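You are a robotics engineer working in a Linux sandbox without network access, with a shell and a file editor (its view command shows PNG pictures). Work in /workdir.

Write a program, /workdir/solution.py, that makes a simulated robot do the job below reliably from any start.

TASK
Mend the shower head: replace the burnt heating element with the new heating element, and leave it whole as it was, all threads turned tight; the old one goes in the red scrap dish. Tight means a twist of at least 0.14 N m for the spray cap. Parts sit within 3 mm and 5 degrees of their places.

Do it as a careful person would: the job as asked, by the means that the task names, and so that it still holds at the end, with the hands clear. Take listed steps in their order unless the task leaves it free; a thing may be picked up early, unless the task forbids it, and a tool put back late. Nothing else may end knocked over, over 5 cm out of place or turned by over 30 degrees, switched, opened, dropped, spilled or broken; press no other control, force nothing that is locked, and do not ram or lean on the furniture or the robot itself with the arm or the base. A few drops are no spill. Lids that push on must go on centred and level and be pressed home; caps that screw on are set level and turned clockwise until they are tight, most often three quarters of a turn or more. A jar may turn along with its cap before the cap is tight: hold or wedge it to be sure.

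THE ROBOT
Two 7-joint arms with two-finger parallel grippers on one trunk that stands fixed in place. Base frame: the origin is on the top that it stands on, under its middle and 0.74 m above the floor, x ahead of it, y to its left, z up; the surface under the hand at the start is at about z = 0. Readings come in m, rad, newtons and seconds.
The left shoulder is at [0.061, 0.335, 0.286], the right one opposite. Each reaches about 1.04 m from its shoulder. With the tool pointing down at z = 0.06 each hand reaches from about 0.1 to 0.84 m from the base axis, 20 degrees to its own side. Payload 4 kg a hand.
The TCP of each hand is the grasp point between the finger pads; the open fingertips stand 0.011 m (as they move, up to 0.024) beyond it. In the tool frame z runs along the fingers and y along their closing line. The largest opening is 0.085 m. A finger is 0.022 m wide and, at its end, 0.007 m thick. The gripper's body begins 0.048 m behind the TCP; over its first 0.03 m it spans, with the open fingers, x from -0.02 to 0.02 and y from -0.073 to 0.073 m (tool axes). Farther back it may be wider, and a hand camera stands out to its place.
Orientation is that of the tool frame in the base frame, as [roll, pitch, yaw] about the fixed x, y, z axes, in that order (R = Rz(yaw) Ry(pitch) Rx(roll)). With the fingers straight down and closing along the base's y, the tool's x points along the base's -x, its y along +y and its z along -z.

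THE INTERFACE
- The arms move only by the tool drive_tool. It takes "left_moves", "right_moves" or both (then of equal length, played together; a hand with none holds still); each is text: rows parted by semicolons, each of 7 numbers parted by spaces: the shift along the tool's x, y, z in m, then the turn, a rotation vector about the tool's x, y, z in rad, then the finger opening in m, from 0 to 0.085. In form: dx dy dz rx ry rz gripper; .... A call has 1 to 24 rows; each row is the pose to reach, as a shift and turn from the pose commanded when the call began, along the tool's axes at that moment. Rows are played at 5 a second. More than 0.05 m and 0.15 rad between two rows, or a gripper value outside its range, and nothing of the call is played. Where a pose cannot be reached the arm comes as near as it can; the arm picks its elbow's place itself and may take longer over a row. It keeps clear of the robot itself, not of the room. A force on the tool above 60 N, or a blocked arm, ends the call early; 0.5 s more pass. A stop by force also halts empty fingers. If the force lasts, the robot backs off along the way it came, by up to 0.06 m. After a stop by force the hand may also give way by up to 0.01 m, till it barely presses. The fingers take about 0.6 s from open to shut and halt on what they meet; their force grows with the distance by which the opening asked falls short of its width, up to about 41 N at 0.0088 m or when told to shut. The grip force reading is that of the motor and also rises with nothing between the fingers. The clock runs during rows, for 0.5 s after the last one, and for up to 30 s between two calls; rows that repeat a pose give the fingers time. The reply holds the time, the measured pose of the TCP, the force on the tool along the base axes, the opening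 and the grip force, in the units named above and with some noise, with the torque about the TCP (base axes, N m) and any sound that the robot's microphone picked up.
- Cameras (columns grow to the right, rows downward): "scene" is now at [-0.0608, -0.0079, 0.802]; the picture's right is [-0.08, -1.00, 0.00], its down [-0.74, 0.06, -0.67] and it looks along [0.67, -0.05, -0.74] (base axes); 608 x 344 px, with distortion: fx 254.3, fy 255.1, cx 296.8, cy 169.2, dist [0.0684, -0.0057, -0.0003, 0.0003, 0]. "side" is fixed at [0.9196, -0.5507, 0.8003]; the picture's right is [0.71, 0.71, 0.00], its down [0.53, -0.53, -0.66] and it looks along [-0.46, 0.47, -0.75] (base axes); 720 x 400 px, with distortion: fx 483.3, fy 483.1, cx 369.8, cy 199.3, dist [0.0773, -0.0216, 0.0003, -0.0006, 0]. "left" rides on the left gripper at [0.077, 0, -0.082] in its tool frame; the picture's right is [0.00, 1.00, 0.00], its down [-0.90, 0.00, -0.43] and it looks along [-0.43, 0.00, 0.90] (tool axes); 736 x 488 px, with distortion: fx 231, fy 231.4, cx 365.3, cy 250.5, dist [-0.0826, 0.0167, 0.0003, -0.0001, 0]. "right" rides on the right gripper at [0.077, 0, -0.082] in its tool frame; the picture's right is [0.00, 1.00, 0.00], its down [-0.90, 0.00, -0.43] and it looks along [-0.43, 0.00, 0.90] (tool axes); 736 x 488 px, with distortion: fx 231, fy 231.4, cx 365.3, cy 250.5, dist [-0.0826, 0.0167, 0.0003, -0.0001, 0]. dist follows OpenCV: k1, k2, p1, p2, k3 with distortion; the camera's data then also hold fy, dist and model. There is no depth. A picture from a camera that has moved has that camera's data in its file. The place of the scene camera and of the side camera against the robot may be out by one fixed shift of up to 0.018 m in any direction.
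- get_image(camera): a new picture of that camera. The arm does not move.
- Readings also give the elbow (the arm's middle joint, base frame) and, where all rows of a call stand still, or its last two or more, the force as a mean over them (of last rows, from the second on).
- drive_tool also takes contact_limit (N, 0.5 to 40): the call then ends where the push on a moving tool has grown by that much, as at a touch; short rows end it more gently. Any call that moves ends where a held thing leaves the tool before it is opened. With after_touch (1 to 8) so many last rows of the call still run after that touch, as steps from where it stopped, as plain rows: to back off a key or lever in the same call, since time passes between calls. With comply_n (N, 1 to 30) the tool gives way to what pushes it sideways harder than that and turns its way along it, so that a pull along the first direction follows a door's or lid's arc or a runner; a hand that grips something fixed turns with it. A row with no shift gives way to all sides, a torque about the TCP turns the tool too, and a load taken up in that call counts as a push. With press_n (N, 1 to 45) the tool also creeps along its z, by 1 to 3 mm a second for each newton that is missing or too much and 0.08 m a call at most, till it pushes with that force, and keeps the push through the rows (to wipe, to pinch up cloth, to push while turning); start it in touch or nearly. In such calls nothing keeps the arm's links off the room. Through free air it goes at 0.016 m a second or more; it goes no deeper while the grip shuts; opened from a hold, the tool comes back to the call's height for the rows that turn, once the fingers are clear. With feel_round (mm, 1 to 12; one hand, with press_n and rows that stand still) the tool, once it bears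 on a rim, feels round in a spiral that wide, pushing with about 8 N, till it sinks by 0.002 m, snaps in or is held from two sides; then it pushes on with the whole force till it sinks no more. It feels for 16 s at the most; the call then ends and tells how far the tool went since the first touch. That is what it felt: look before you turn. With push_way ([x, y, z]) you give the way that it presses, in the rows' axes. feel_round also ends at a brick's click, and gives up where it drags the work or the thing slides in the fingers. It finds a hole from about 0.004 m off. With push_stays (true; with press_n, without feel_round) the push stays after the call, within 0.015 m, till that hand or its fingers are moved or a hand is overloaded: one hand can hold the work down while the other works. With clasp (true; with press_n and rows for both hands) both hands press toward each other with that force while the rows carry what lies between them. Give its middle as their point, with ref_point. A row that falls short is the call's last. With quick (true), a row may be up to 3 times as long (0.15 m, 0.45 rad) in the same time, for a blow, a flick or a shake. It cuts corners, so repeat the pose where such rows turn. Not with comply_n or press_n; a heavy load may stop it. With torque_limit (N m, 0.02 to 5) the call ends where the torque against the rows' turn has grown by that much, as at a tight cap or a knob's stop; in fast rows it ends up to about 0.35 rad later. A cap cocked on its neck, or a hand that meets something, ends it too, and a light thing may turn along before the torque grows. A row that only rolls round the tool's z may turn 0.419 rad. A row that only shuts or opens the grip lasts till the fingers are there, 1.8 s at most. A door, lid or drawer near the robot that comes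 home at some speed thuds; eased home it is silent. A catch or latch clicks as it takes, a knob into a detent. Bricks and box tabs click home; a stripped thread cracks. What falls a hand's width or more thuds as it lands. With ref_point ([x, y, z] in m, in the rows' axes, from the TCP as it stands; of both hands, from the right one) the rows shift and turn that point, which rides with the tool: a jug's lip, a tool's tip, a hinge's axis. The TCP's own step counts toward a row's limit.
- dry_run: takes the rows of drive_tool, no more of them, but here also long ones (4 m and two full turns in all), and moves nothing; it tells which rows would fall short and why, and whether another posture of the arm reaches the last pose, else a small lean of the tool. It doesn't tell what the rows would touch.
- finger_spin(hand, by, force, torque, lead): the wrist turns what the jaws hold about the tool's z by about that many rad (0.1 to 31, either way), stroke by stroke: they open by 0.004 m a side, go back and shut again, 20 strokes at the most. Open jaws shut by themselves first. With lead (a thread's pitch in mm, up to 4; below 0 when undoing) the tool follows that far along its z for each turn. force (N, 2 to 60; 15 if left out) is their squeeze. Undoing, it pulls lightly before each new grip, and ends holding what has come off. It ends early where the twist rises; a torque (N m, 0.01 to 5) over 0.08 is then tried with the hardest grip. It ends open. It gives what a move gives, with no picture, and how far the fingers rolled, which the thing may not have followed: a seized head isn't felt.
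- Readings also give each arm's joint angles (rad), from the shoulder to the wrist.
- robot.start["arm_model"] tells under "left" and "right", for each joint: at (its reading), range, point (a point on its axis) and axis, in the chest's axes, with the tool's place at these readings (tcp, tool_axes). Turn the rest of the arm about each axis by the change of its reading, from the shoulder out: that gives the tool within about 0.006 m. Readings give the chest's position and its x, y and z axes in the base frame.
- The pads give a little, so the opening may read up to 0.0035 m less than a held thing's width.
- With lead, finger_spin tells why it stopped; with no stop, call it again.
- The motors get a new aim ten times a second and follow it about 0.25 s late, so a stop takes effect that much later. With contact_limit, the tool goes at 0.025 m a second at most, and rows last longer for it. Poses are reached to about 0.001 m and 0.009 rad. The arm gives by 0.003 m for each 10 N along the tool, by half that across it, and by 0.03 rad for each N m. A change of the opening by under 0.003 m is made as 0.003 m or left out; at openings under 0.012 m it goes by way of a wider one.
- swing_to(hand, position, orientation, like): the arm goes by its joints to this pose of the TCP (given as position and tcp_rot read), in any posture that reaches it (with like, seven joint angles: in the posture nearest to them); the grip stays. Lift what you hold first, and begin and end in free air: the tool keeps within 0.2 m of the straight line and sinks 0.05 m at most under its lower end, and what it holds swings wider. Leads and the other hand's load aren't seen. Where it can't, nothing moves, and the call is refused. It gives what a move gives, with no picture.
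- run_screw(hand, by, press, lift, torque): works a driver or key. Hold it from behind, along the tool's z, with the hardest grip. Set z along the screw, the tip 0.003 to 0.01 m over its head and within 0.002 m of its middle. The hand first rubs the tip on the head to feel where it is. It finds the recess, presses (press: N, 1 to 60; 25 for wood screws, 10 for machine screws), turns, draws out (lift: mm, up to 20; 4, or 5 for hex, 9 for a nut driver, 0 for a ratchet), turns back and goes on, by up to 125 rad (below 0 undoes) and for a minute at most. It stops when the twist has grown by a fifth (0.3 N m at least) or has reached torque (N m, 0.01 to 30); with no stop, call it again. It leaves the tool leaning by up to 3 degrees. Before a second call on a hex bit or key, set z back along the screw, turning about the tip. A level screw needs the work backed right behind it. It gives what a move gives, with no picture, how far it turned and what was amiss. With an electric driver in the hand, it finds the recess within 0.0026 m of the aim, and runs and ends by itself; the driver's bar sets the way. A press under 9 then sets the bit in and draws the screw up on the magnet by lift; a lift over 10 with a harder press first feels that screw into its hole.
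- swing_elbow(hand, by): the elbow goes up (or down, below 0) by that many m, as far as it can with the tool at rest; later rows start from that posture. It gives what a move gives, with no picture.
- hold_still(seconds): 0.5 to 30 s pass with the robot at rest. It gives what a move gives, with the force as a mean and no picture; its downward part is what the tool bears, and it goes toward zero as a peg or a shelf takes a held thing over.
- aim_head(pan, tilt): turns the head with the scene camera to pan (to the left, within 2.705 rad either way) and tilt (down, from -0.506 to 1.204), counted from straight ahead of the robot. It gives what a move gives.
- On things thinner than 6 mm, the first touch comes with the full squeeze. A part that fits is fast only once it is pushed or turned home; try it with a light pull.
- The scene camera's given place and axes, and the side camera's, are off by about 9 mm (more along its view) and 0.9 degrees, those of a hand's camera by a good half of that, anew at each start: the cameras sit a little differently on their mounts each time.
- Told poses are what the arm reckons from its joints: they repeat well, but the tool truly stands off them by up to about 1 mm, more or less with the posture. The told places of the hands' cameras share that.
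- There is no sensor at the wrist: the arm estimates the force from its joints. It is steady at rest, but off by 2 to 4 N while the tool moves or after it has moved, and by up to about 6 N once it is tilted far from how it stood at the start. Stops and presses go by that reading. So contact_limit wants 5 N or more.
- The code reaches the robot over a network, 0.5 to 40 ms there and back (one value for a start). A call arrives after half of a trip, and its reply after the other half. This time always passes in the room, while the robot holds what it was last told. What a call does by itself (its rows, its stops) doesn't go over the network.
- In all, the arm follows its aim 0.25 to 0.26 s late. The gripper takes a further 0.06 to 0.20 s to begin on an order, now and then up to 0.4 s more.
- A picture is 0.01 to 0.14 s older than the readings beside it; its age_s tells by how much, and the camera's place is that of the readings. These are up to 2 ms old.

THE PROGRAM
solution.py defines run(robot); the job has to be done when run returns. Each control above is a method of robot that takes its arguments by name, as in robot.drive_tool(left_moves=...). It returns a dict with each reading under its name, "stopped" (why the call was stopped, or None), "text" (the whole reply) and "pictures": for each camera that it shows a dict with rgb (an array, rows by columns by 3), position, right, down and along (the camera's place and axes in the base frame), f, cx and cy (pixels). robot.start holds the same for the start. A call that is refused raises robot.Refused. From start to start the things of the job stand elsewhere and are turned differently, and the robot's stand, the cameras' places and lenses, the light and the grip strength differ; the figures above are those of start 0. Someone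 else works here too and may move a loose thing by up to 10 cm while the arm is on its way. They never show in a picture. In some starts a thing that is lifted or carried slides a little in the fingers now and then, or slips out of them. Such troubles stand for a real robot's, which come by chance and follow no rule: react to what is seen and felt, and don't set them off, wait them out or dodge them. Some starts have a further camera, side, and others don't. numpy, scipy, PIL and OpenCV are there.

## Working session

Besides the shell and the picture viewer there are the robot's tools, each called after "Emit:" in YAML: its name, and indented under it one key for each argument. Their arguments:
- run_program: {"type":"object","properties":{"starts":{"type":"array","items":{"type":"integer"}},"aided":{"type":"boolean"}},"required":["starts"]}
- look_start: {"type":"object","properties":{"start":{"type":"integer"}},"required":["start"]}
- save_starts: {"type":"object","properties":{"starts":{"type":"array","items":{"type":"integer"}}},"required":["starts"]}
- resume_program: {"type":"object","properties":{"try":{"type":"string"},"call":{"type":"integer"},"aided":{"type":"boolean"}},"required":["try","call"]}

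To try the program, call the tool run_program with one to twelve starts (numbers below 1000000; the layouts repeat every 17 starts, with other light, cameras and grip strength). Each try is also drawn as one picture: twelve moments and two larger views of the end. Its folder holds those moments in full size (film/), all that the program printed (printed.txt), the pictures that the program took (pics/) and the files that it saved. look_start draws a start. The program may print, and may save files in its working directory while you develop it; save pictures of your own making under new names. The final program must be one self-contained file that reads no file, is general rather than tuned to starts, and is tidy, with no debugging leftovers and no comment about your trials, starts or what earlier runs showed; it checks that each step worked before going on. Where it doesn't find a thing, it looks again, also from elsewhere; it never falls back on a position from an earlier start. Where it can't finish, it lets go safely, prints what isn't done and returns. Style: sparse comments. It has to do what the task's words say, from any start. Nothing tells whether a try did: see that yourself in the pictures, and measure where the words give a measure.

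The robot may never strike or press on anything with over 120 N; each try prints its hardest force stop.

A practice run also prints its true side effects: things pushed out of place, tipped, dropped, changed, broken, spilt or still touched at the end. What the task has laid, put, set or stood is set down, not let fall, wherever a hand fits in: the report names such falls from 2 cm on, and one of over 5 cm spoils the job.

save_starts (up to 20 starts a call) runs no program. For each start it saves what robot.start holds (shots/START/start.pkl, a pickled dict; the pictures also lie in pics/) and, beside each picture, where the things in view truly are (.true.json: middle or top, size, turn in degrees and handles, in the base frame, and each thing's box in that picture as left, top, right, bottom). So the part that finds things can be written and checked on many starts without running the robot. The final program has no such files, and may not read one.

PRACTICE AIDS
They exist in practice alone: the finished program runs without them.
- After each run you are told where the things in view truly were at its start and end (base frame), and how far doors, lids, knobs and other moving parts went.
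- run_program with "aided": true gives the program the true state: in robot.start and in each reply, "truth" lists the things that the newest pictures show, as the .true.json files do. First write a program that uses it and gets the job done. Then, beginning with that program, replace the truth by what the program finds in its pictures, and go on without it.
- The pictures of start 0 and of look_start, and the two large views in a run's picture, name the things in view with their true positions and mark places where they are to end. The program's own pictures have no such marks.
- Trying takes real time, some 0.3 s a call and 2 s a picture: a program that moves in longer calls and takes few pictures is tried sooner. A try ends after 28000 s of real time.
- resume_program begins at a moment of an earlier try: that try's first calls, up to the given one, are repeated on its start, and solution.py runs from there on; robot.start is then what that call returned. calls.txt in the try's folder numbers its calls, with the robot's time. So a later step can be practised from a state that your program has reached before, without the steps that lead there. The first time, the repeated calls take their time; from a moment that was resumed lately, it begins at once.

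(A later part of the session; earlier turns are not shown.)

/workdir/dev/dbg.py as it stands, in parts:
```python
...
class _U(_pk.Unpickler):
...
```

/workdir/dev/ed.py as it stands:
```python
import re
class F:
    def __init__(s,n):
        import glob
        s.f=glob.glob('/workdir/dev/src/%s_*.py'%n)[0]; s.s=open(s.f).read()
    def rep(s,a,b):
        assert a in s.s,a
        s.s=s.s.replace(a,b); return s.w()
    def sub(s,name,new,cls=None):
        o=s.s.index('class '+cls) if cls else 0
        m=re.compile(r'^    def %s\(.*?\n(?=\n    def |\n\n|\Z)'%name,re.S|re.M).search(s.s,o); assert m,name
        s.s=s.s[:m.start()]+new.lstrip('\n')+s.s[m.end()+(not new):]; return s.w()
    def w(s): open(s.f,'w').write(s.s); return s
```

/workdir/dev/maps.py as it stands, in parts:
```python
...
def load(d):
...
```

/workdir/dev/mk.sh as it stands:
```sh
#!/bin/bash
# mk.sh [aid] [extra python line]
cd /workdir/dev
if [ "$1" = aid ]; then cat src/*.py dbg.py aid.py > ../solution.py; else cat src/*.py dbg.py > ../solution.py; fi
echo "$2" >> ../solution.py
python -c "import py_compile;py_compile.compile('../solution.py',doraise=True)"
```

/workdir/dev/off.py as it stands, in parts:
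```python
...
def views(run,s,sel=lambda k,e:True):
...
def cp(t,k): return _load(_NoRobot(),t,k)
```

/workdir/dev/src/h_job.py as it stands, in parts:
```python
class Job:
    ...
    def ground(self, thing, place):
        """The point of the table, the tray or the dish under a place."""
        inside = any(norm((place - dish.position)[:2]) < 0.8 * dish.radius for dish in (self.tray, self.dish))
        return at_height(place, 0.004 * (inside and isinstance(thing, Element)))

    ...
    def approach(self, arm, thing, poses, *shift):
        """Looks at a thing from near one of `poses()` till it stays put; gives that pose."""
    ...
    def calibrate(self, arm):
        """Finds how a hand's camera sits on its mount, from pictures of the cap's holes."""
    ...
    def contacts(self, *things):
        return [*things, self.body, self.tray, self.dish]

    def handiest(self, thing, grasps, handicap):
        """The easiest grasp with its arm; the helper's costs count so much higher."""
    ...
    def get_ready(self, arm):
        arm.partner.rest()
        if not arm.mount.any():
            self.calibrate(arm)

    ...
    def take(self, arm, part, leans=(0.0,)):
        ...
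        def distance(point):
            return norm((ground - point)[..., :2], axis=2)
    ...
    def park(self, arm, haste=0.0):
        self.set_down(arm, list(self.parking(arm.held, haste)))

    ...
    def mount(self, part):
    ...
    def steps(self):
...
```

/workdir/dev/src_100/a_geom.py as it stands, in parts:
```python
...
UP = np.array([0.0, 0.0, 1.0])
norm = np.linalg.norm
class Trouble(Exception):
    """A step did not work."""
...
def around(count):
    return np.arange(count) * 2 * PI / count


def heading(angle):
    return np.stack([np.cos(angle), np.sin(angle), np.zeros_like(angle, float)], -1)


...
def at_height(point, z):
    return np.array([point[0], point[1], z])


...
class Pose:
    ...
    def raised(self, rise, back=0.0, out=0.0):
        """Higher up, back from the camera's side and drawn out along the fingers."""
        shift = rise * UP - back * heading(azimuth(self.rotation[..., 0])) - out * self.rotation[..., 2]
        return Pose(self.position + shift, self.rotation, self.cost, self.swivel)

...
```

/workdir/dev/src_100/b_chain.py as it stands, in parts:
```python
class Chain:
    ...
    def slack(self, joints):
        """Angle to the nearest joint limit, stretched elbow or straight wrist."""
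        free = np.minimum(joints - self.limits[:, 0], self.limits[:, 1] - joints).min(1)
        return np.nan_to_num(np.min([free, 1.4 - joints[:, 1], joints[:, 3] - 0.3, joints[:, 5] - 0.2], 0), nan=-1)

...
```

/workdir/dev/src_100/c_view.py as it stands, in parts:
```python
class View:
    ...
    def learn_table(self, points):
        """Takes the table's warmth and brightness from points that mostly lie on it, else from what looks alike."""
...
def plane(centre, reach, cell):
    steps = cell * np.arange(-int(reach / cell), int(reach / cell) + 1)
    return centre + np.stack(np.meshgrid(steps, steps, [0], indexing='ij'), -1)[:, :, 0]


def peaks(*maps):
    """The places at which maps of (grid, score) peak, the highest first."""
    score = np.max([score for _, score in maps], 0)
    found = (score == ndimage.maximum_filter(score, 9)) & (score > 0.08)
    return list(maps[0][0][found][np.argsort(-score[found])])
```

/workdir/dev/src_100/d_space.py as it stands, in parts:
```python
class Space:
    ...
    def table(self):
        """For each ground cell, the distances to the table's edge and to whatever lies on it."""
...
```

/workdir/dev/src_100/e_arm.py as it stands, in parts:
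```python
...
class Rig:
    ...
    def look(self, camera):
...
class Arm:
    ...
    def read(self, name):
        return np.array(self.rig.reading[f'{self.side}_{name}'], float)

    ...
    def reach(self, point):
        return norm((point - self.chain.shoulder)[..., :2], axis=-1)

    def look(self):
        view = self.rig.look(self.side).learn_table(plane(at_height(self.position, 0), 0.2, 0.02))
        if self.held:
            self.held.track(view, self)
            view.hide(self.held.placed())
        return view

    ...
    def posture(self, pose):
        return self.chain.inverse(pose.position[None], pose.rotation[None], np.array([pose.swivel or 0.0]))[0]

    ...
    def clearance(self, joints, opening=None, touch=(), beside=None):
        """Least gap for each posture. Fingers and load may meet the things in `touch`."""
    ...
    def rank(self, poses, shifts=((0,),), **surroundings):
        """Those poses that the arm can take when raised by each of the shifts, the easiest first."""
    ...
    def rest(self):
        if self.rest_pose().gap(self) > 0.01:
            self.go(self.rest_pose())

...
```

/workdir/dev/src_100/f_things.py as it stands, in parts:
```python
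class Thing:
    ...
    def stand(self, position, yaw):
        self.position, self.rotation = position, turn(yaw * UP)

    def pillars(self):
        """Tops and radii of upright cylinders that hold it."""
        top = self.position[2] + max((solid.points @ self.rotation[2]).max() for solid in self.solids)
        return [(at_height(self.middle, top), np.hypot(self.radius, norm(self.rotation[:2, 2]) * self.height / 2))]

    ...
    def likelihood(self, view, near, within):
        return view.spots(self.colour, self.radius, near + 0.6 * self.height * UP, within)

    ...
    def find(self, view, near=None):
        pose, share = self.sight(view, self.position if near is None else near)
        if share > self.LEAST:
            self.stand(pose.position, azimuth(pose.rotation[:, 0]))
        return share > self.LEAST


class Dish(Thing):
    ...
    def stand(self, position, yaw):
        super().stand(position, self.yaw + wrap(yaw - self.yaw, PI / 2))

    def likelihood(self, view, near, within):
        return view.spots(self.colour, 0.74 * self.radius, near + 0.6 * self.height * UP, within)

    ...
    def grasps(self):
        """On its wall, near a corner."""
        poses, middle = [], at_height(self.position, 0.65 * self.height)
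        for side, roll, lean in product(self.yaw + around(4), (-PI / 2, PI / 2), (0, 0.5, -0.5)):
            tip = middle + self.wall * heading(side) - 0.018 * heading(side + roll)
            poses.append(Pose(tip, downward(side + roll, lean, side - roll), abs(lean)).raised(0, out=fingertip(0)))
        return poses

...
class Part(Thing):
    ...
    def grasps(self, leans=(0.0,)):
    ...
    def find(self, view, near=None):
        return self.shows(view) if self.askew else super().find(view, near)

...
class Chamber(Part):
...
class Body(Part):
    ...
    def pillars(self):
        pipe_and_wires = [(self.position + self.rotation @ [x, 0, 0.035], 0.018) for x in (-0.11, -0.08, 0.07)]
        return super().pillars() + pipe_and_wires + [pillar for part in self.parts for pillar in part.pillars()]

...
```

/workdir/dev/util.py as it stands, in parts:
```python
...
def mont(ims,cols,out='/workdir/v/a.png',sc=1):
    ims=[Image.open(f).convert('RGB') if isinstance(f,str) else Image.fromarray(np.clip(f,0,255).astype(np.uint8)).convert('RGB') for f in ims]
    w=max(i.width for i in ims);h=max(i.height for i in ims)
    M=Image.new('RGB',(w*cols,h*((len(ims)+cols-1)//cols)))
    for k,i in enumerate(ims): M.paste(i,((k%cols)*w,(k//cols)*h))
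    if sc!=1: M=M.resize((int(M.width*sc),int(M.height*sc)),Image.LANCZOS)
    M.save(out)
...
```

Emit:
run_program:
  starts: [345,347,351,352,353,354,355,356,357,358,359,360]

```text
start 345: the program ran to its end; ended at 648 s after 440 calls; force stops 0; side effects: none; picture: runs/105_start345/film.png
truly, at the start (base frame, m): shower body middle [0.539, -0.006, 0.033], turned 37.0 degrees; new heating element middle [0.694, 0.209, 0.026], turned 47.0 degrees; spray cap middle [0.557, 0.008, 0.084], turned 37.0 degrees; shower scrap top [0.354, -0.084, 0.004], turned 54.0 degrees; shower leaflet middle [0.328, 0.284, 0.133], turned 46.0 degrees; red scrap dish middle [0.354, -0.084, 0.013], turned 54.0 degrees; small green tray middle [0.694, 0.209, 0.006], turned 47.0 degrees
truly, at the end (base frame, m): shower body middle [0.539, -0.005, 0.033], turned 37.0 degrees; new heating element middle [0.557, 0.008, 0.058], turned 37.0 degrees; spray cap middle [0.557, 0.008, 0.084], turned 35.0 degrees; burnt heating element middle [0.356, -0.084, 0.026], turned -22.0 degrees; shower scrap top [0.354, -0.084, 0.004], turned 54.0 degrees
truly, parts that move: syrup box flap turns from 0 (shut) to 150 (open) degrees: 4 at the start, 4 to 4 on the way, 4 at the end
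The new element is in, the shower head is shut tight and the burnt element is in the dish.
cpu 26

start 347: the program ran to its end; ended at 671 s after 432 calls; force stops 0; side effects: none; picture: runs/105_start347/film.png
truly, at the start (base frame, m): shower body middle [0.325, 0.27, 0.033], turned 123.0 degrees; new heating element middle [0.203, 0.498, 0.026], turned 64.0 degrees; spray cap middle [0.312, 0.289, 0.084], turned 123.0 degrees; shower scrap top [0.207, 0.074, 0.004], turned 93.0 degrees; red scrap dish middle [0.207, 0.074, 0.013], turned 93.0 degrees; small green tray middle [0.203, 0.498, 0.006], turned 64.0 degrees
truly, at the end (base frame, m): shower body middle [0.324, 0.27, 0.033], turned 123.0 degrees; new heating element middle [0.312, 0.289, 0.058], turned 123.0 degrees; spray cap middle [0.312, 0.289, 0.084], turned 120.0 degrees; burnt heating element middle [0.209, 0.075, 0.026], turned 45.0 degrees; shower scrap top [0.207, 0.074, 0.004], turned 93.0 degrees
  T@214 mount/take/approach/choose
Trouble: the left hand has no room to get there.
The new element is in, the shower head is shut tight and the burnt element is in the dish.
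cpu 25

start 351: the program ran to its end; ended at 698 s after 429 calls; force stops 0; side effects: none; picture: runs/105_start351/film.png
truly, at the start (base frame, m): shower body middle [0.636, -0.151, 0.033], turned -29.0 degrees; new heating element middle [0.855, -0.295, 0.026], turned 15.0 degrees; spray cap middle [0.656, -0.162, 0.084], turned -29.0 degrees; shower scrap top [0.442, -0.223, 0.004], turned -21.0 degrees; red scrap dish middle [0.442, -0.223, 0.013], turned -21.0 degrees; shower leaflet middle [0.669, 0.138, 0.133], turned -17.0 degrees
truly, at the end (base frame, m): shower body middle [0.636, -0.15, 0.033], turned -29.0 degrees; new heating element middle [0.656, -0.161, 0.058], turned -29.0 degrees; spray cap middle [0.656, -0.161, 0.084], turned -27.0 degrees; burnt heating element middle [0.443, -0.225, 0.026], turned -45.0 degrees; shower scrap top [0.442, -0.223, 0.004], turned -21.0 degrees
truly, parts that move: kitchen light switch slides from 0 (shut) to 4 (open) mm: -0 at the start, -0 to -0 on the way, -0 at the end
The new element is in, the shower head is shut tight and the burnt element is in the dish.
cpu 59

start 352: the program ran to its end; ended at 649 s after 437 calls; force stops 0; side effects: none; picture: runs/105_start352/film.png
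truly, at the start (base frame, m): shower body middle [0.616, -0.154, 0.033], turned 5.0 degrees; new heating element middle [0.816, -0.163, 0.026], turned -4.0 degrees; spray cap middle [0.639, -0.153, 0.084], turned 5.0 degrees; shower scrap top [0.422, -0.22, 0.004], turned -1.0 degrees; shower leaflet middle [0.695, 0.164, 0.133], turned -2.0 degrees; red scrap dish middle [0.422, -0.22, 0.013], turned -1.0 degrees
truly, at the end (base frame, m): shower body middle [0.606, -0.155, 0.033], turned 5.0 degrees; new heating element middle [0.629, -0.153, 0.058], turned 5.0 degrees; spray cap middle [0.629, -0.153, 0.084], turned 5.0 degrees; burnt heating element middle [0.42, -0.219, 0.026], turned -22.0 degrees; shower scrap top [0.422, -0.22, 0.004], turned -1.0 degrees
truly, parts that move: kitchen light switch slides from 0 (shut) to 4 (open) mm: -0 at the start, -0 to -0 on the way, -0 at the end
   > 337 unload/bear_down/order stopped in row 3 (right hand): the held thing left the tool; the commanded pose is now the measured one
The new element is in, the shower head is shut tight and the burnt element is in the dish.
cpu 41

start 353: the program ran to its end; ended at 685 s after 435 calls; force stops 0; side effects: none; picture: runs/105_start353/film.png
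truly, at the start (base frame, m): shower body middle [0.497, 0.022, 0.033], turned -4.0 degrees; new heating element middle [0.751, 0.151, 0.026], turned 65.0 degrees; spray cap middle [0.52, 0.02, 0.084], turned -4.0 degrees; shower scrap top [0.363, -0.109, 0.004], turned 33.0 degrees; shower leaflet middle [0.313, 0.304, 0.133], turned 39.0 degrees; red scrap dish middle [0.363, -0.109, 0.013], turned 33.0 degrees
truly, at the end (base frame, m): shower body middle [0.497, 0.022, 0.033], turned -3.0 degrees; new heating element middle [0.52, 0.021, 0.058], turned -3.0 degrees; spray cap middle [0.52, 0.021, 0.084], turned -5.0 degrees; burnt heating element middle [0.362, -0.11, 0.026], turned 0.0 degrees; shower scrap top [0.363, -0.109, 0.004], turned 33.0 degrees
truly, parts that move: syrup box flap turns from 0 (shut) to 150 (open) degrees: 4 at the start, 4 to 4 on the way, 4 at the end; kitchen light switch slides from 0 (shut) to 4 (open) mm: -0 at the start, -0 to -0 on the way, -0 at the end
The new element is in, the shower head is shut tight and the burnt element is in the dish.
cpu 29

start 354: the program ran to its end; ended at 609 s after 399 calls; force stops 0; side effects: none; picture: runs/105_start354/film.png
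truly, at the start (base frame, m): shower body middle [0.463, 0.042, 0.033], turned 75.0 degrees; new heating element middle [0.65, 0.172, 0.026], turned 50.0 degrees; spray cap middle [0.469, 0.063, 0.084], turned 75.0 degrees; shower scrap top [0.389, -0.146, 0.004], turned 41.0 degrees; shower leaflet middle [0.3, 0.291, 0.133], turned 40.0 degrees; yellow t-shirt middle [0.77, 0.433, 0.022], its own corners (two of the hem, then the upper outer ends) [[0.822, 0.414, 0.003], [0.763, 0.431, 0.002], [0.79, 0.5, 0.001], [0.719, 0.32, 0.002]], the middle of its top edge [0.713, 0.44, 0.002], 22% lying open; red scrap dish middle [0.389, -0.146, 0.013], turned 41.0 degrees; small green tray middle [0.65, 0.172, 0.006], turned 50.0 degrees
truly, at the end (base frame, m): shower body middle [0.464, 0.041, 0.033], turned 74.0 degrees; new heating element middle [0.47, 0.063, 0.058], turned 74.0 degrees; spray cap middle [0.47, 0.063, 0.084], turned 77.0 degrees; burnt heating element middle [0.39, -0.144, 0.026], turned 68.0 degrees; shower scrap top [0.389, -0.146, 0.004], turned 41.0 degrees
truly, parts that move: syrup box flap turns from 0 (shut) to 150 (open) degrees: 4 at the start, 4 to 4 on the way, 4 at the end
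The new element is in, the shower head is shut tight and the burnt element is in the dish.
cpu 25

start 355: the program ran to its end; ended at 713 s after 467 calls; force stops 0; side effects: none; picture: runs/105_start355/film.png
truly, at the start (base frame, m): shower body middle [0.25, 0.281, 0.033], turned 103.0 degrees; new heating element middle [0.328, 0.535, 0.026], turned 69.0 degrees; spray cap middle [0.245, 0.303, 0.084], turned 103.0 degrees; shower scrap top [0.212, 0.086, 0.004], turned 83.0 degrees; small green tray middle [0.328, 0.535, 0.006], turned 69.0 degrees; red scrap dish middle [0.212, 0.086, 0.013], turned 83.0 degrees
truly, at the end (base frame, m): shower body middle [0.25, 0.282, 0.033], turned 103.0 degrees; new heating element middle [0.245, 0.304, 0.058], turned 103.0 degrees; spray cap middle [0.245, 0.304, 0.084], turned 108.0 degrees; burnt heating element middle [0.212, 0.087, 0.026], turned 112.0 degrees; shower scrap top [0.212, 0.086, 0.004], turned 83.0 degrees
The new element is in, the shower head is shut tight and the burnt element is in the dish.
cpu 27

start 356: the program ran to its end; ended at 601 s after 399 calls; force stops 0; side effects: none; picture: runs/105_start356/film.png
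truly, at the start (base frame, m): shower body middle [0.426, -0.212, 0.033], turned 49.0 degrees; new heating element middle [0.662, -0.285, 0.026], turned -3.0 degrees; spray cap middle [0.441, -0.195, 0.084], turned 49.0 degrees; shower scrap top [0.22, -0.218, 0.004], turned -1.0 degrees; shower leaflet middle [0.468, 0.157, 0.133], turned 4.0 degrees; small green tray middle [0.662, -0.285, 0.006], turned -3.0 degrees
truly, at the end (base frame, m): shower body middle [0.422, -0.212, 0.033], turned 46.0 degrees; new heating element middle [0.438, -0.196, 0.058], turned 46.0 degrees; spray cap middle [0.438, -0.196, 0.084], turned 47.0 degrees; burnt heating element middle [0.222, -0.215, 0.026], turned -135.0 degrees; shower scrap top [0.22, -0.218, 0.004], turned -1.0 degrees
truly, parts that move: kitchen light switch slides from 0 (shut) to 4 (open) mm: -0 at the start, -0 to -0 on the way, -0 at the end
The new element is in, the shower head is shut tight and the burnt element is in the dish.
cpu 24

start 357: the program ran to its end; ended at 826 s after 554 calls; force stops 0; side effects: none; picture: runs/105_start357/film.png
truly, at the start (base frame, m): shower body middle [0.615, -0.154, 0.033], turned 38.0 degrees; new heating element middle [0.841, -0.154, 0.026], turned 24.0 degrees; spray cap middle [0.633, -0.14, 0.084], turned 38.0 degrees; shower scrap top [0.431, -0.183, 0.004], turned 6.0 degrees; shower leaflet middle [0.665, 0.151, 0.133], turned -11.0 degrees; red scrap dish middle [0.431, -0.183, 0.013], turned 6.0 degrees
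truly, at the end (base frame, m): shower body middle [0.615, -0.154, 0.033], turned 38.0 degrees; new heating element middle [0.633, -0.14, 0.058], turned 38.0 degrees; spray cap middle [0.633, -0.14, 0.084], turned 46.0 degrees; burnt heating element middle [0.429, -0.182, 0.026], turned -23.0 degrees; shower scrap top [0.431, -0.183, 0.004], turned 6.0 degrees
truly, parts that move: kitchen light switch slides from 0 (shut) to 4 (open) mm: -0 at the start, -0 to -0 on the way, -0 at the end
  T@71 bring_near/take/move/order
Trouble: the shower head slipped out.
  T@138 fetch/park/set_down/lower
Trouble: something lies under the new element.
  T@442 mount/take/check_grasp
Trouble: the spray cap slid in the fingers.
The new element is in, the shower head is shut tight and the burnt element is in the dish.
cpu 82

start 358: the program ran to its end; ended at 404 s after 261 calls; force stops 0; side effects: none; picture: runs/105_start358/film.png
truly, at the start (base frame, m): shower body middle [0.237, 0.089, 0.033], turned 75.0 degrees; new heating element middle [0.234, 0.324, 0.026], turned 68.0 degrees; spray cap middle [0.243, 0.111, 0.084], turned 75.0 degrees; shower scrap top [0.169, -0.114, 0.004], turned 90.0 degrees; red scrap dish middle [0.169, -0.114, 0.013], turned 90.0 degrees; small green tray middle [0.234, 0.324, 0.006], turned 68.0 degrees
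truly, at the end (base frame, m): shower body middle [0.238, 0.088, 0.033], turned 84.0 degrees; baffle disc middle [-0.03, 0.209, 0.008], turned 85.0 degrees; new heating element middle [0.241, 0.11, 0.058], turned 84.0 degrees; heating chamber middle [0.091, 0.068, 0.029], turned -39.0 degrees; spray cap middle [0.09, 0.166, 0.028], turned -53.0 degrees; burnt heating element middle [0.17, -0.113, 0.026], turned 90.0 degrees; shower scrap top [0.169, -0.114, 0.004], turned 90.0 degrees
  T@238 mount/take/approach/choose
Trouble: the right hand has no room to get there.
  T@243 mount/take/approach/choose
Trouble: the right hand has no room to get there.
  T@246 mount/take/approach/choose
Trouble: the right hand has no room to get there.
  T@249 mount/take/approach/choose
Trouble: the right hand has no room to get there.
  T@252 mount/take/approach/choose
Trouble: the right hand has no room to get there.
  T@255 mount/take/approach/choose
Trouble: the right hand has no room to get there.
Stopped because the right hand has no room to get there. Not done: put in the heating chamber; put in the baffle disc; put in the spray cap; put the shower head back; tidy up; clear the hands
cpu 14

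start 359: the program ran to its end; ended at 612 s after 410 calls; force stops 0; side effects: none; picture: runs/105_start359/film.png
truly, at the start (base frame, m): shower body middle [0.577, -0.024, 0.033], turned 31.0 degrees; new heating element middle [0.673, 0.204, 0.026], turned 10.0 degrees; spray cap middle [0.596, -0.012, 0.084], turned 31.0 degrees; shower scrap top [0.363, -0.089, 0.004], turned 55.0 degrees; shower leaflet middle [0.308, 0.275, 0.133], turned 32.0 degrees; red scrap dish middle [0.363, -0.089, 0.013], turned 55.0 degrees; small green tray middle [0.673, 0.204, 0.006], turned 10.0 degrees
truly, at the end (base frame, m): shower body middle [0.577, -0.025, 0.033], turned 31.0 degrees; new heating element middle [0.597, -0.013, 0.058], turned 31.0 degrees; spray cap middle [0.597, -0.013, 0.084], turned 37.0 degrees; burnt heating element middle [0.365, -0.089, 0.026], turned 0.0 degrees; shower scrap top [0.363, -0.089, 0.004], turned 55.0 degrees
truly, parts that move: syrup box flap turns from 0 (shut) to 150 (open) degrees: 4 at the start, 4 to 4 on the way, 4 at the end
The new element is in, the shower head is shut tight and the burnt element is in the dish.
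cpu 27

start 360: the program ran to its end; ended at 785 s after 459 calls; force stops 0; side effects: none; picture: runs/105_start360/film.png
truly, at the start (base frame, m): shower body middle [0.534, -0.041, 0.033], turned 24.0 degrees; new heating element middle [0.663, 0.177, 0.026], turned 49.0 degrees; spray cap middle [0.555, -0.032, 0.084], turned 24.0 degrees; shower scrap top [0.375, -0.134, 0.004], turned 45.0 degrees; red scrap dish middle [0.375, -0.134, 0.013], turned 45.0 degrees; shower leaflet middle [0.319, 0.283, 0.133], turned 39.0 degrees
truly, at the end (base frame, m): shower body middle [0.535, -0.04, 0.033], turned 24.0 degrees; new heating element middle [0.556, -0.031, 0.058], turned 24.0 degrees; spray cap middle [0.556, -0.031, 0.084], turned 22.0 degrees; burnt heating element middle [0.374, -0.133, 0.026], turned -22.0 degrees; shower scrap top [0.375, -0.134, 0.004], turned 45.0 degrees
truly, parts that move: syrup box flap turns from 0 (shut) to 150 (open) degrees: 4 at the start, 4 to 4 on the way, 4 at the end
The new element is in, the shower head is shut tight and the burnt element is in the dish.
cpu 57
```

```bash
cd /workdir/dev; cat src/b_chain.py | sed -n 1,115p; cat > m32.py <<'E'
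from off import *
for t,k,n in (('105_start358',10,'chamber'),('105_start347',9,'new')):
    J=cp(t,k); a=J.main; p=getattr(J,n); print(t,open(f'/workdir/runs/{t}/steps.txt').read())
    print(a.side,[(x.name,x.position.round(3)) for x in J.space.things],a.reach(p.position))
    a.rig.reading[a.side+'_grip_width']=p.opening
    for sh in ((0,),(0.04,0),(0.04,0.03),(0.045,0.03)):
        r=a.rank(p.grasps(),[sh],touch=J.contacts(p))
        P=[Pose(g.position,g.rotation,0,s).raised(*sh) for g in p.grasps() for s in a.SWIVELS]
        q=np.array([a.posture(x) for x in P]); sl=a.chain.slack(q); ok=sl>0.04
        print(sh,len(r),ok.sum(),np.sort(a.clearance(q[ok],touch=J.contacts(p)))[::-1][:6], r and round(r[0].cost,2))
E
python m32.py
```

```text
class Chain:
    """Kinematics of one arm, for many postures at once."""

    def __init__(self, start, side):
        model = start['arm_model'][side]
        chest, origin = np.array(start['chest axes']), np.array(start['chest position'])
        self.at, self.limits = np.array(model['at']), np.array(model['range'])
        self.points = model['point'] @ chest + origin
        self.axes = model['axis'] @ chest
        self.tcp = model['tcp'] @ chest + origin
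        self.tool = turn(turn_vector((model['tool_axes'] @ chest).T))
        tcp, self.straight, points, axes = (v[0] for v in self.forward(np.zeros((1, 7))))
        self.shoulder = at_height(points[0], points[1, 2])
        self.signs = np.sign(axes.sum(1))
        self.lengths = np.diff([*points[1::2, 2], tcp[2]])
        self.offsets = np.diff(points[[0, 2, 5], 1])

    def forward(self, joints):
        rotation, shift = np.tile(np.eye(3), (len(joints), 1, 1)), 0
        points, axes = [], []
        for point, axis, angle in zip(self.points, self.axes, (joints - self.at).T):
            points.append(rotation @ point + shift)
            axes.append(rotation @ axis)
            rotation = rotation @ turn(np.outer(angle, axis))
            shift = points[-1] - rotation @ point
        return rotation @ self.tcp + shift, rotation @ self.tool, np.stack(points, 1), np.stack(axes, 1)

    def inverse(self, position, rotation, swivel):
        """Elbow-up postures with the upper arm rolled by `swivel`; NaN where there is none."""
        (upper, fore, hand), (side, back) = self.lengths, self.offsets
        wrist = position - hand * rotation[:, :, 2] - self.shoulder
        cos, sin = np.cos(swivel), np.sin(swivel)
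        rest = (wrist ** 2).sum(1) - upper ** 2 - fore ** 2 - side ** 2 - back ** 2 - 2 * side * back * cos
        bend = rest / (2 * fore * np.hypot(upper, side * sin))
        elbow = np.arccos(bend.clip(-1, 1)) + np.arctan2(side * sin, upper)
        out = fore * np.sin(elbow)
        across = side + out * sin + back * cos
        ahead = np.sqrt(((wrist[:, :2] ** 2).sum(1) - across ** 2).clip(0))
        pitch = np.arctan2(ahead, wrist[:, 2]) - np.arctan2(out * cos - back * sin, upper + fore * np.cos(elbow))
        first = np.column_stack([azimuth(wrist) - np.arctan2(across, ahead), pitch, swivel])
        forearm = Rotation.from_euler('ZYZ', first).as_matrix() @ turn(np.outer(elbow, [0, 1, 0]))
        m = forearm.transpose(0, 2, 1) @ rotation @ self.straight.T
        last = [azimuth(m[:, :, 2]), np.arccos(m[:, 2, 2].clip(-1, 1)), np.arctan2(m[:, 2, 1], -m[:, 2, 0])]
        joints = wrap(np.column_stack([first, elbow, *last]) * self.signs)
        joints[(abs(bend) > 1) | (ahead == 0)] = np.nan
        return joints

    def rolled(self, joints, step, count):
        """The postures that the drive passes while it turns the tool about the vertical."""
        path = [joints]
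        for _ in range(count):
            tcp, _, points, axes = self.forward(path[-1])
            jacobian = np.dstack([np.cross(axes, tcp[:, None] - points), axes])
            path.append(path[-1] + np.linalg.pinv(jacobian)[:, 5] * step)
        return np.concatenate(path)

    def pieces(self, a, b):
        """Cuts a joint move into nearly straight pieces, as the robot takes another way where one bows far."""
        tcp = self.forward(np.linspace(a, b, 9))[0]
        bow = norm(tcp - np.linspace(tcp[0], tcp[-1], 9), axis=1).max()
        return np.linspace(a, b, int(np.sqrt(bow / 0.025)) + 2)[1:]

    def slack(self, joints):
        """Angle to the nearest joint limit, stretched elbow or straight wrist."""
        free = np.minimum(joints - self.limits[:, 0], self.limits[:, 1] - joints).min(1)
        return np.nan_to_num(np.min([free, 1.4 - joints[:, 1], joints[:, 3] - 0.3, joints[:, 5] - 0.2], 0), nan=-1)

    def spheres(self, joints, on_tool):
        """Centres and radii of spheres that cover the arm, from its post to the tool."""
        tcp, rotation, points, axes = self.forward(joints)
        shoulder, elbow, wrist = points[:, 1], points[:, 3], points[:, 5]
        post = [at_height(self.shoulder, z) for z in (0.03, 0.08, 0.13, 0.18, 0.23)]
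        links = [(np.broadcast_to(centre, tcp.shape), 0.05) for centre in post]
        bulge = 0.028 * np.sign(self.offsets[0]) * axes[:, 1]
        links += [(shoulder - 0.6 * bulge, 0.05)]
        links += [(shoulder + k * (elbow - shoulder) + bulge, 0.048) for k in np.linspace(0, 0.24, 5)]
        links += [(shoulder + k * (elbow - shoulder), 0.055) for k in np.linspace(0.34, 0.87, 5)]
        links += [(elbow + k * axes[:, 3], 0.052) for k in (-0.026, 0.026)]
        links += [(elbow + k * (wrist - elbow), 0.05) for k in (0.2, 0.4, 0.6, 0.8)]
        links += [(wrist + k * axes[:, 5], 0.043) for k in (-0.02, 0.02)]
        hand = tcp[:, None] + on_tool[:, :3] @ rotation.transpose(0, 2, 1)
        centres = np.concatenate([np.stack([c for c, _ in links], 1), hand], 1)
        return centres, np.r_[[r for _, r in links], on_tool[:, 3]]


SHOULDER, UPPER_ARM, ELBOW, HAND = 6, 11, 16, 24  # where these groups of spheres begin


def fingertip(opening):
    return np.interp(opening, [0, 0.044, 0.07, 0.085], [0.0245, 0.022, 0.017, 0.011])


def hand_spheres(opening):
    """Spheres in the tool frame; the last four are the fingers."""
    spheres = [(0, 0, z, 0.044) for z in (-0.26, -0.22, -0.18, -0.14, -0.1)]
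    spheres += [(0.085, y, -0.097, 0.022) for y in (-0.04, -0.013, 0.013, 0.04)] + [(0.05, 0, -0.135, 0.03)]
    half, tip = opening / 2, fingertip(opening)
    jaw = [(0.03 + 0.56 * half, -0.06, 0.024), (0.016 + half, tip - 0.052, 0.02),
           (0.003 + half, tip - 0.028, 0.012), (0.002 + half, tip - 0.009, 0.011)]
    return np.array(spheres + [(0, side * y, z, r) for y, z, r in jaw for side in (-1, 1)])


def gripper_solids(opening):
    """What a hand's camera sees of its own gripper, in the tool frame."""
    half, tip = opening / 2, fingertip(opening)
    sections = [box((-x, x), ys, [z]) for x, ys, z in (
        (0.011, (half, half + 0.007), tip),
        (0.0135, (half, half + 0.013), tip - 0.014),
        (0.0135, (half, half + 0.016), tip - 0.036),
        (0.019, (half + 0.002, half + 0.028), tip - 0.046),
        (0.02, (0, 0.04 + 0.5 * half), -0.075))]
    pieces = [np.r_[a, b] * [1, side, 1] for a, b in zip(sections, sections[1:]) for side in (-1, 1)]
    return [Solid(points) for points in pieces + [box((-0.02, 0.025), (-0.03, 0.03), (-0.058, -0.08))]]


105_start358 [(0, 0), (1, 10), (2, 42), (3, 56), (4, 56), (5, 56), (6, 96), (7, 114), (8, 159), (9, 202), (10, 235)]
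right [('shower head', array([0.241, 0.11 , 0.   ])), ('scrap dish', array([ 0.17 , -0.113,  0.   ])), ('tray', array([0.24 , 0.331, 0.   ])), ('spray cap', array([0.09 , 0.166, 0.   ])), ('baffle disc', array([-0.03,  0.21,  0.  ])), ('heating chamber', array([0.165, 0.   , 0.   ])), ('burnt element', array([ 0.17 , -0.114,  0.004]))] 0.34645484903616747
(0,) 65 115 [0.0193 0.0193 0.0193 0.0192 0.0192 0.0192] 0.66
(0.04, 0) 86 115 [0.0503 0.0502 0.0502 0.0502 0.0501 0.0501] 0.04
(0.04, 0.03) 115 115 [0.0258 0.0257 0.0256 0.0256 0.0256 0.0253] 0.26
(0.045, 0.03) 115 115 [0.028  0.028  0.0279 0.0279 0.0279 0.0275] 0.19
105_start347 [(0, 0), (1, 11), (2, 48), (3, 63), (4, 63), (5, 63), (6, 101), (7, 123), (8, 168), (9, 209), (10, 272), (11, 320), (12, 345), (13, 409), (14, 429), (15, 429)]
left [('shower head', array([0.312, 0.289, 0.   ])), ('scrap dish', array([0.208, 0.074, 0.   ])), ('tray', array([0.208, 0.501, 0.   ])), ('new element', array([0.208, 0.513, 0.004])), ('spray cap', array([ 0.315, -0.045,  0.   ])), ('baffle disc', array([0.315, 0.645, 0.   ])), ('heating chamber', array([0.346, 0.42 , 0.   ])), ('burnt element', array([0.209, 0.075, 0.004]))] 0.2355383210118505
(0,) 3 3 [0.0243 0.0242 0.0242] 1.16
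(0.04, 0) 19 19 [0.0625 0.0625 0.0625 0.0624 0.0624 0.0624] 0.51
(0.04, 0.03) 12 12 [0.0658 0.0658 0.0658 0.0636 0.0635 0.0634] 0.43
(0.045, 0.03) 13 13 [0.0705 0.0705 0.0705 0.0705 0.0636 0.0635] 0.42
```

View /workdir/runs/105_start358/film.png

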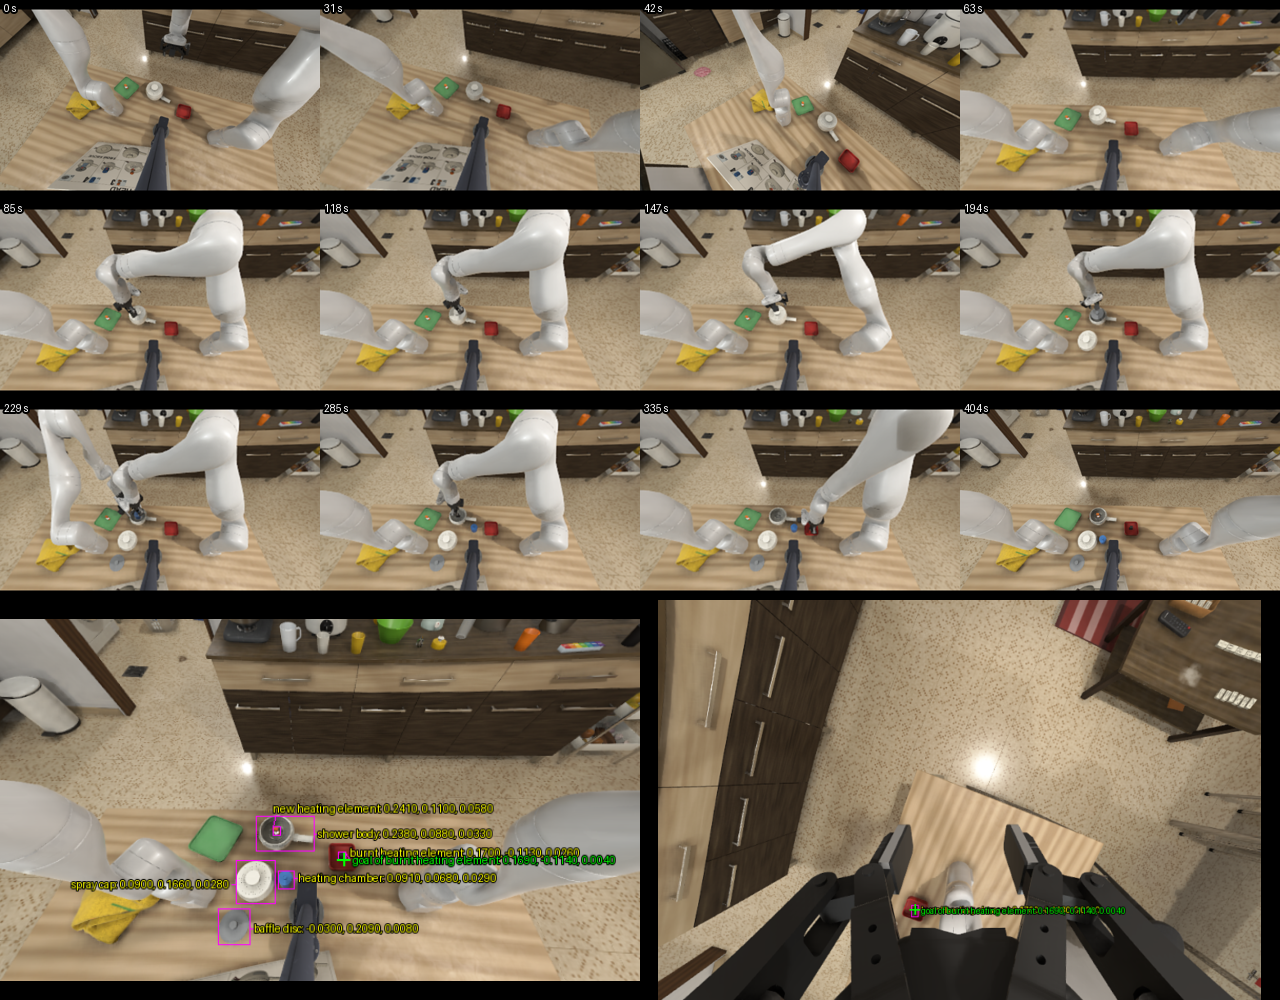

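```bash
cd /workdir/dev && python lg.py 105 358 232 240 | cut -c1-220; cat > m33.py <<'E'
from off import *
for d in sorted(glob.glob('/workdir/runs/09[89]_*')+glob.glob('/workdir/runs/087_*')+glob.glob('/workdir/runs/105_*')):
    t=d.split('/')[-1]; N=pickle.load(open(d+'/notes.pkl','rb')); st=eval(open(d+'/steps.txt').read())
    for (k,c),(k2,c2) in zip(st[2:],st[3:]):
        u=_U(_gz.open(d+'/cp%d.pkl'%k)); u.robot=None; J=u.load()
        for th in J.space.things:
            f=[n for n in N if c<n[0]<=c2 and n[1]=='sight' and n[2]==th.name and n[5]>th.LEAST]
            if f and norm((f[0][3]-th.position)[:2])>0.025: print(t,k,th.name,f[0][0],th.position.round(3),f[0][3].round(3))
E
sed -i 's/^from off import \*/from off import *\nfrom off import _U,_gz/' m33.py; python m33.py
```

```text
232 370 unload/bear_down/order r 240.9 109.9 90.2 y84 w14.1 F1,0,3 T-0.03  
233 371 release/grip/order r 240.9 109.9 90.1 y84 w31.7 F0,0,3   
234 372 release/move/order r 240.3 110.0 134.8 y84 w31.7 F-1,-1,0   
235 372 watch_body/look/look r 240.3 110.0 134.8 y84 w31.7 F-1,-1,0   
236 374 take/grip/order r 240.4 110.1 134.6 y84 w61.4 F-1,-1,0   
237 376 go/swing/order r 172.6 -29.2 94.4 y105 w61.4 F0,2,-1   
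238 376 approach/look/look r 172.6 -29.2 94.4 y105 w61.4 F0,2,-1   
239 377 withdraw/grip/order r 172.8 -29.0 94.2 y105 w61.4 F0,2,-1   
240 378 withdraw/move/order r 172.6 -29.0 114.4 y105 w61.4 F0,-2,-2   
098_start315 4 new element 92 [ 0.911 -0.217  0.004] [ 0.879 -0.189  0.004]
099_start309 11 baffle disc 371 [0.21 0.   0.  ] [ 0.186 -0.053  0.   ]
099_start317 12 spray cap 367 [ 0.586 -0.12   0.   ] [ 0.621 -0.188  0.   ]
105_start357 12 spray cap 430 [ 0.51  -0.044  0.   ] [ 0.592 -0.054 -0.   ]
```

```bash
cd /workdir/dev && cat > m34.py <<'E'
from off import *
V=views(105,358,lambda k,e:195<k<240)
print([v.k for v in V])
ims=[]
for v in [V[0]]+V[-3:]:
    im=v.rgb.copy(); cv2.putText(im,str(v.k),(5,25),0,1,(255,255,0),2); ims.append(cv2.resize(im,None,fx=.6,fy=.6))
mont(ims,2)
E
python m34.py
```

```text
[197, 202, 206, 208, 215, 218, 220, 235, 238]
```

View /workdir/v/a.png

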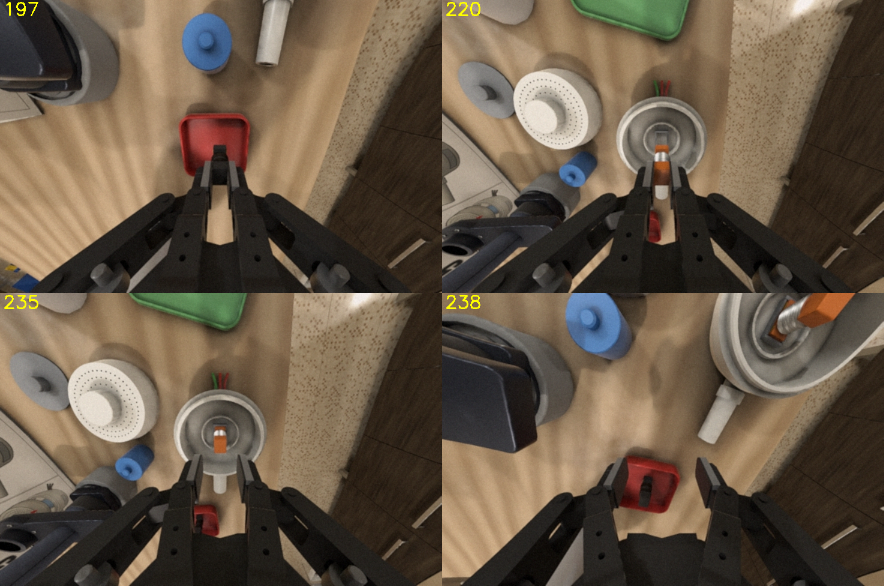

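```bash
cd /workdir/dev && cat > m34.py <<'E'
from off import *
V=views(105,358,lambda k,e:195<k<240)
c=Chamber()
for v in V:
    v.learn_table(plane(np.array([.2,0,0]),.2,.02))
    print(v.k,v.e['time_s'],v.e['right_position'],[p.round(3) for p in peaks(c.likelihood(v,np.array([.13,.03,0]),.16))[:1]])
E
python m34.py; python lg.py 105 358 201 219 | cut -c1-90
```

```text
197 328.6 [0.1759, -0.1065, 0.1076] [array([0.163, 0.002, 0.034])]
202 336.1 [0.1698, -0.1134, 0.1029] [array([0.163, 0.005, 0.034])]
206 342.4 [0.2207, 0.3106, 0.098] []
208 343.9 [0.2222, 0.296, 0.0983] []
215 350.6 [0.2339, 0.3235, 0.0933] []
218 354.7 [0.2377, 0.0783, 0.1388] [array([0.086, 0.063, 0.034])]
220 356.0 [0.2412, 0.1121, 0.139] [array([0.083, 0.061, 0.034])]
235 372.3 [0.2403, 0.11, 0.1348] [array([0.083, 0.061, 0.034])]
238 375.8 [0.1726, -0.0292, 0.0944] [array([0.086, 0.069, 0.034])]
201 336 release/move/order r 169.8 -113.4 102.9 y90 w31.7 F-0,0,-3   
202 336 discard/look/look r 169.8 -113.4 102.9 y90 w31.7 F-0,0,-3   
203 337 take/grip/order r 169.9 -113.5 103.2 y90 w31.7 F0,0,-2   
204 340 go/swing/order r 233.3 127.2 109.6 y72 w31.7 F-0,-1,0   
205 342 go/swing/order r 220.7 310.6 98.0 y54 w31.7 F-1,-0,1   
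206 342 approach/look/look r 220.7 310.6 98.0 y54 w31.7 F-1,-0,1   
207 344 go/swing/order r 222.2 296.0 98.3 y66 w31.7 F1,3,1   
208 344 approach/look/look r 222.2 296.0 98.3 y66 w31.7 F1,3,1   
209 345 close_on/move/order r 233.9 323.6 91.4 y67 w31.7 F0,-2,1   
210 347 close_on/move/order r 233.5 324.3 57.1 y67 w31.7 F0,-1,1   
211 348 settle/move/order r 233.7 324.4 57.7 y67 w31.7 F0,-1,1   
212 348 settle/move/order r 233.6 323.8 57.5 y67 w31.7 F1,-0,1   
213 350 close_on/grip/order r 233.7 323.9 57.9 y67 w14.1 F1,-1,1   
214 351 take/move/order r 233.9 323.5 93.3 y67 w14.1 F0,-0,-1   
215 351 take/look/look r 233.9 323.5 93.3 y67 w14.1 F0,-0,-1   
216 353 go/swing/order r 230.6 148.0 144.3 y80 w14.1 F-0,2,-1   
217 355 go/swing/order r 237.7 78.3 138.8 y84 w14.1 F1,-1,1   
218 355 approach/look/look r 237.7 78.3 138.8 y84 w14.1 F1,-1,1   
219 356 insert/move/order r 241.2 112.1 139.0 y84 w14.1 F-0,-0,-1   
```

```bash
cd /workdir/dev && python - <<'E'
from ed import F
f=F('h')
f.sub('fetch','''
    def fetch(self, part):
        """Stands a part where the main hand can take it from straight above."""
        pose, arm = self.handiest(part, part.grasps(self.LEANS), 2)
        if arm is self.helper or pose.rotation[2, 2] > -0.99:
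            self.get_ready(arm)
            self.take(arm, part, self.LEANS)
            self.park(arm)
            self.helper.rest()
''')
f.rep("""        if part is self.new:
            self.fetch()
""","""        self.fetch(part)
""")
f.rep("('fetch the new element', self.fetch)","('fetch the new element', partial(self.fetch, self.new))")
f.rep("""        body, cap, sightings = self.body, self.cap, []
""","""        cap, holder, sightings = self.cap, self.holder(self.cap), []
""")
f.rep("first = self.approach(arm, body, aims, 0.05, 0)","first = self.approach(arm, holder, aims, 0.05, 0)")
f.rep("for pose in poses], touch=self.contacts()))","for pose in poses], touch=self.contacts(cap)))")
f.rep("at_height(x[6:], cap.seat + cap.FACE)","at_height(x[6:], cap.seat * (holder is self.body) + cap.FACE)")
f.rep("np.r_[np.zeros(6), body.position[:2]]","np.r_[np.zeros(6), cap.position[:2]]")
f.rep("""        arm.mount = fit.x[:6]
        body.find(arm.look())
""","""        arm.mount = fit.x[:6]
        holder.find(arm.look())
""")
f.rep("""        holder = self.body if part in self.body.parts else part
        pose = self.approach(arm, holder, partial(""","""        pose = self.approach(arm, self.holder(part), partial(""")
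f.rep("""    def contacts(self, *things):
""","""    def holder(self, part):
        return self.body if part in self.body.parts else part

    def contacts(self, *things):
""")
f.rep("""        if not arm.mount.any():
            self.calibrate(arm)
""","""        if not arm.mount.any():
            with suppress(Trouble):  # the told place of the camera will do to move a thing aside
                self.calibrate(arm)
""")
E
./mk.sh x ""; cat > m35.py <<'E'
from off import *
from multiprocessing import Pool
import sys,builtins
def one(d):
    Trouble.__init__=Exception.__init__
    t=d.split('/')[-1]; out=[]
    for k,n in ((9,'new'),(10,'chamber'),(11,'disc'),(12,'cap')):
        if not os.path.exists(d+'/cp%d.pkl'%k): continue
        J=cp(t,k); p=getattr(J,n); p0=p.position; edge,bare=J.space.table()
        for a in around(8)+.3:
            q=at_height(p0,0)+0.085*heading(a); i,j=((q-J.space.ORIGIN)/J.space.CELL).round().astype(int)[:2]
            room=min(norm((q-top)[:2])-r for th in J.space.things if th is not p and not(p is J.new and th is J.tray) for top,r in th.pillars())
            posts=min(norm((q-c)[:2]) for c in [np.zeros(3)]+[x.chain.shoulder for x in J.rig.arms])-.06
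            if min(room,posts,edge[i,j])<p.radius: continue
            p.stand(J.ground(p,q),p.yaw)
            try:
                pose,arm=J.handiest(p,p.grasps(J.LEANS),2); r='H' if arm is J.helper else 'L' if pose.rotation[2,2]>-.99 else '.'
            except Trouble: r='X'
            out.append((t,n,r,p0.round(2),q.round(2),round(bare[i,j],2),round(float(J.space.distance(q[None]+.06*UP,J.space.things,False)[0]),2)))
    return out
import os
if __name__=='__main__':
    with Pool(2) as P: R=sum(P.map(one,sorted(glob.glob('/workdir/runs/099_*')+glob.glob('/workdir/runs/105_*'))),[])
    from collections import Counter
    print(sorted(Counter((r[1],r[2]) for r in R).items()))
    for r in R:
        if r[2]=='X': print(*r)
E
time python m35.py
```

```text
[(('cap', '.'), 110), (('cap', 'H'), 3), (('cap', 'L'), 1), (('chamber', '.'), 104), (('chamber', 'H'), 13), (('chamber', 'L'), 11), (('chamber', 'X'), 7), (('disc', '.'), 94), (('disc', 'H'), 4), (('disc', 'L'), 13), (('disc', 'X'), 4), (('new', '.'), 126), (('new', 'H'), 5), (('new', 'L'), 28), (('new', 'X'), 6)]
099_start309 new X [0.57 0.03 0.  ] [ 0.59 -0.05  0.  ] 0.18 0.33
099_start309 disc X [0.21 0.   0.  ] [0.18 0.08 0.  ] 0.03 0.01
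099_start317 new X [ 0.57 -0.    0.  ] [0.61 0.07 0.  ] 0.0 0.02
099_start317 new X [ 0.57 -0.    0.  ] [0.54 0.08 0.  ] 0.02 0.03
099_start324 disc X [-0.04  0.24  0.  ] [-0.12  0.28  0.  ] 0.03 0.03
099_start324 disc X [-0.04  0.24  0.  ] [-0.13  0.22  0.  ] 0.02 0.02
099_start326 new X [0.55 0.01 0.  ] [ 0.63 -0.02  0.  ] 0.14 0.32
105_start351 disc X [0.36 0.08 0.  ] [0.44 0.1  0.  ] 0.02 0.03
105_start353 chamber X [0.45 0.18 0.  ] [0.43 0.26 0.  ] 0.0 0.01
105_start353 chamber X [0.45 0.18 0.  ] [0.38 0.22 0.  ] 0.0 0.02
105_start356 chamber X [ 0.4 -0.   0. ] [0.44 0.07 0.  ] 0.0 0.02
105_start356 chamber X [ 0.4 -0.   0. ] [0.38 0.08 0.  ] 0.0 0.0
105_start357 new X [0.15 0.09 0.  ] [0.07 0.06 0.  ] 0.05 0.04
105_start359 chamber X [0.36 0.12 0.  ] [0.34 0.2  0.  ] 0.0 0.0
105_start359 chamber X [0.36 0.12 0.  ] [0.29 0.16 0.  ] 0.0 0.02
105_start360 new X [0.57 0.03 0.  ] [ 0.6  -0.05  0.  ] 0.16 0.34
105_start360 chamber X [0.25 0.03 0.  ] [0.23 0.11 0.  ] 0.0 0.0
real	0m28.471s
user	0m54.300s
sys	0m1.096s
```

```bash
cd /workdir/dev && sed -i 's/if min(room,posts,edge\[i,j\])<p.radius: continue/if min(room,posts,edge[i,j])<p.radius or (p is not J.new and bare[i,j]==0 and room>0.06): continue/' m35.py && sed 's/p.grasps(J.LEANS)/p.grasps((0,.3,-.3,.5,-.5,.7,-.7,.9,-.9,1.15))/' m35.py > m35b.py && python m35b.py
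```

```text
[(('cap', '.'), 110), (('cap', 'H'), 3), (('cap', 'L'), 1), (('chamber', '.'), 104), (('chamber', 'H'), 13), (('chamber', 'L'), 8), (('disc', '.'), 94), (('disc', 'H'), 4), (('disc', 'L'), 13), (('disc', 'X'), 4), (('new', '.'), 126), (('new', 'H'), 5), (('new', 'L'), 28), (('new', 'X'), 6)]
099_start309 new X [0.57 0.03 0.  ] [ 0.59 -0.05  0.  ] 0.18 0.33
099_start309 disc X [0.21 0.   0.  ] [0.18 0.08 0.  ] 0.03 0.01
099_start317 new X [ 0.57 -0.    0.  ] [0.61 0.07 0.  ] 0.0 0.02
099_start317 new X [ 0.57 -0.    0.  ] [0.54 0.08 0.  ] 0.02 0.03
099_start324 disc X [-0.04  0.24  0.  ] [-0.12  0.28  0.  ] 0.03 0.03
099_start324 disc X [-0.04  0.24  0.  ] [-0.13  0.22  0.  ] 0.02 0.02
099_start326 new X [0.55 0.01 0.  ] [ 0.63 -0.02  0.  ] 0.14 0.32
105_start351 disc X [0.36 0.08 0.  ] [0.44 0.1  0.  ] 0.02 0.03
105_start357 new X [0.15 0.09 0.  ] [0.07 0.06 0.  ] 0.05 0.04
105_start360 new X [0.57 0.03 0.  ] [ 0.6  -0.05  0.  ] 0.16 0.34
```

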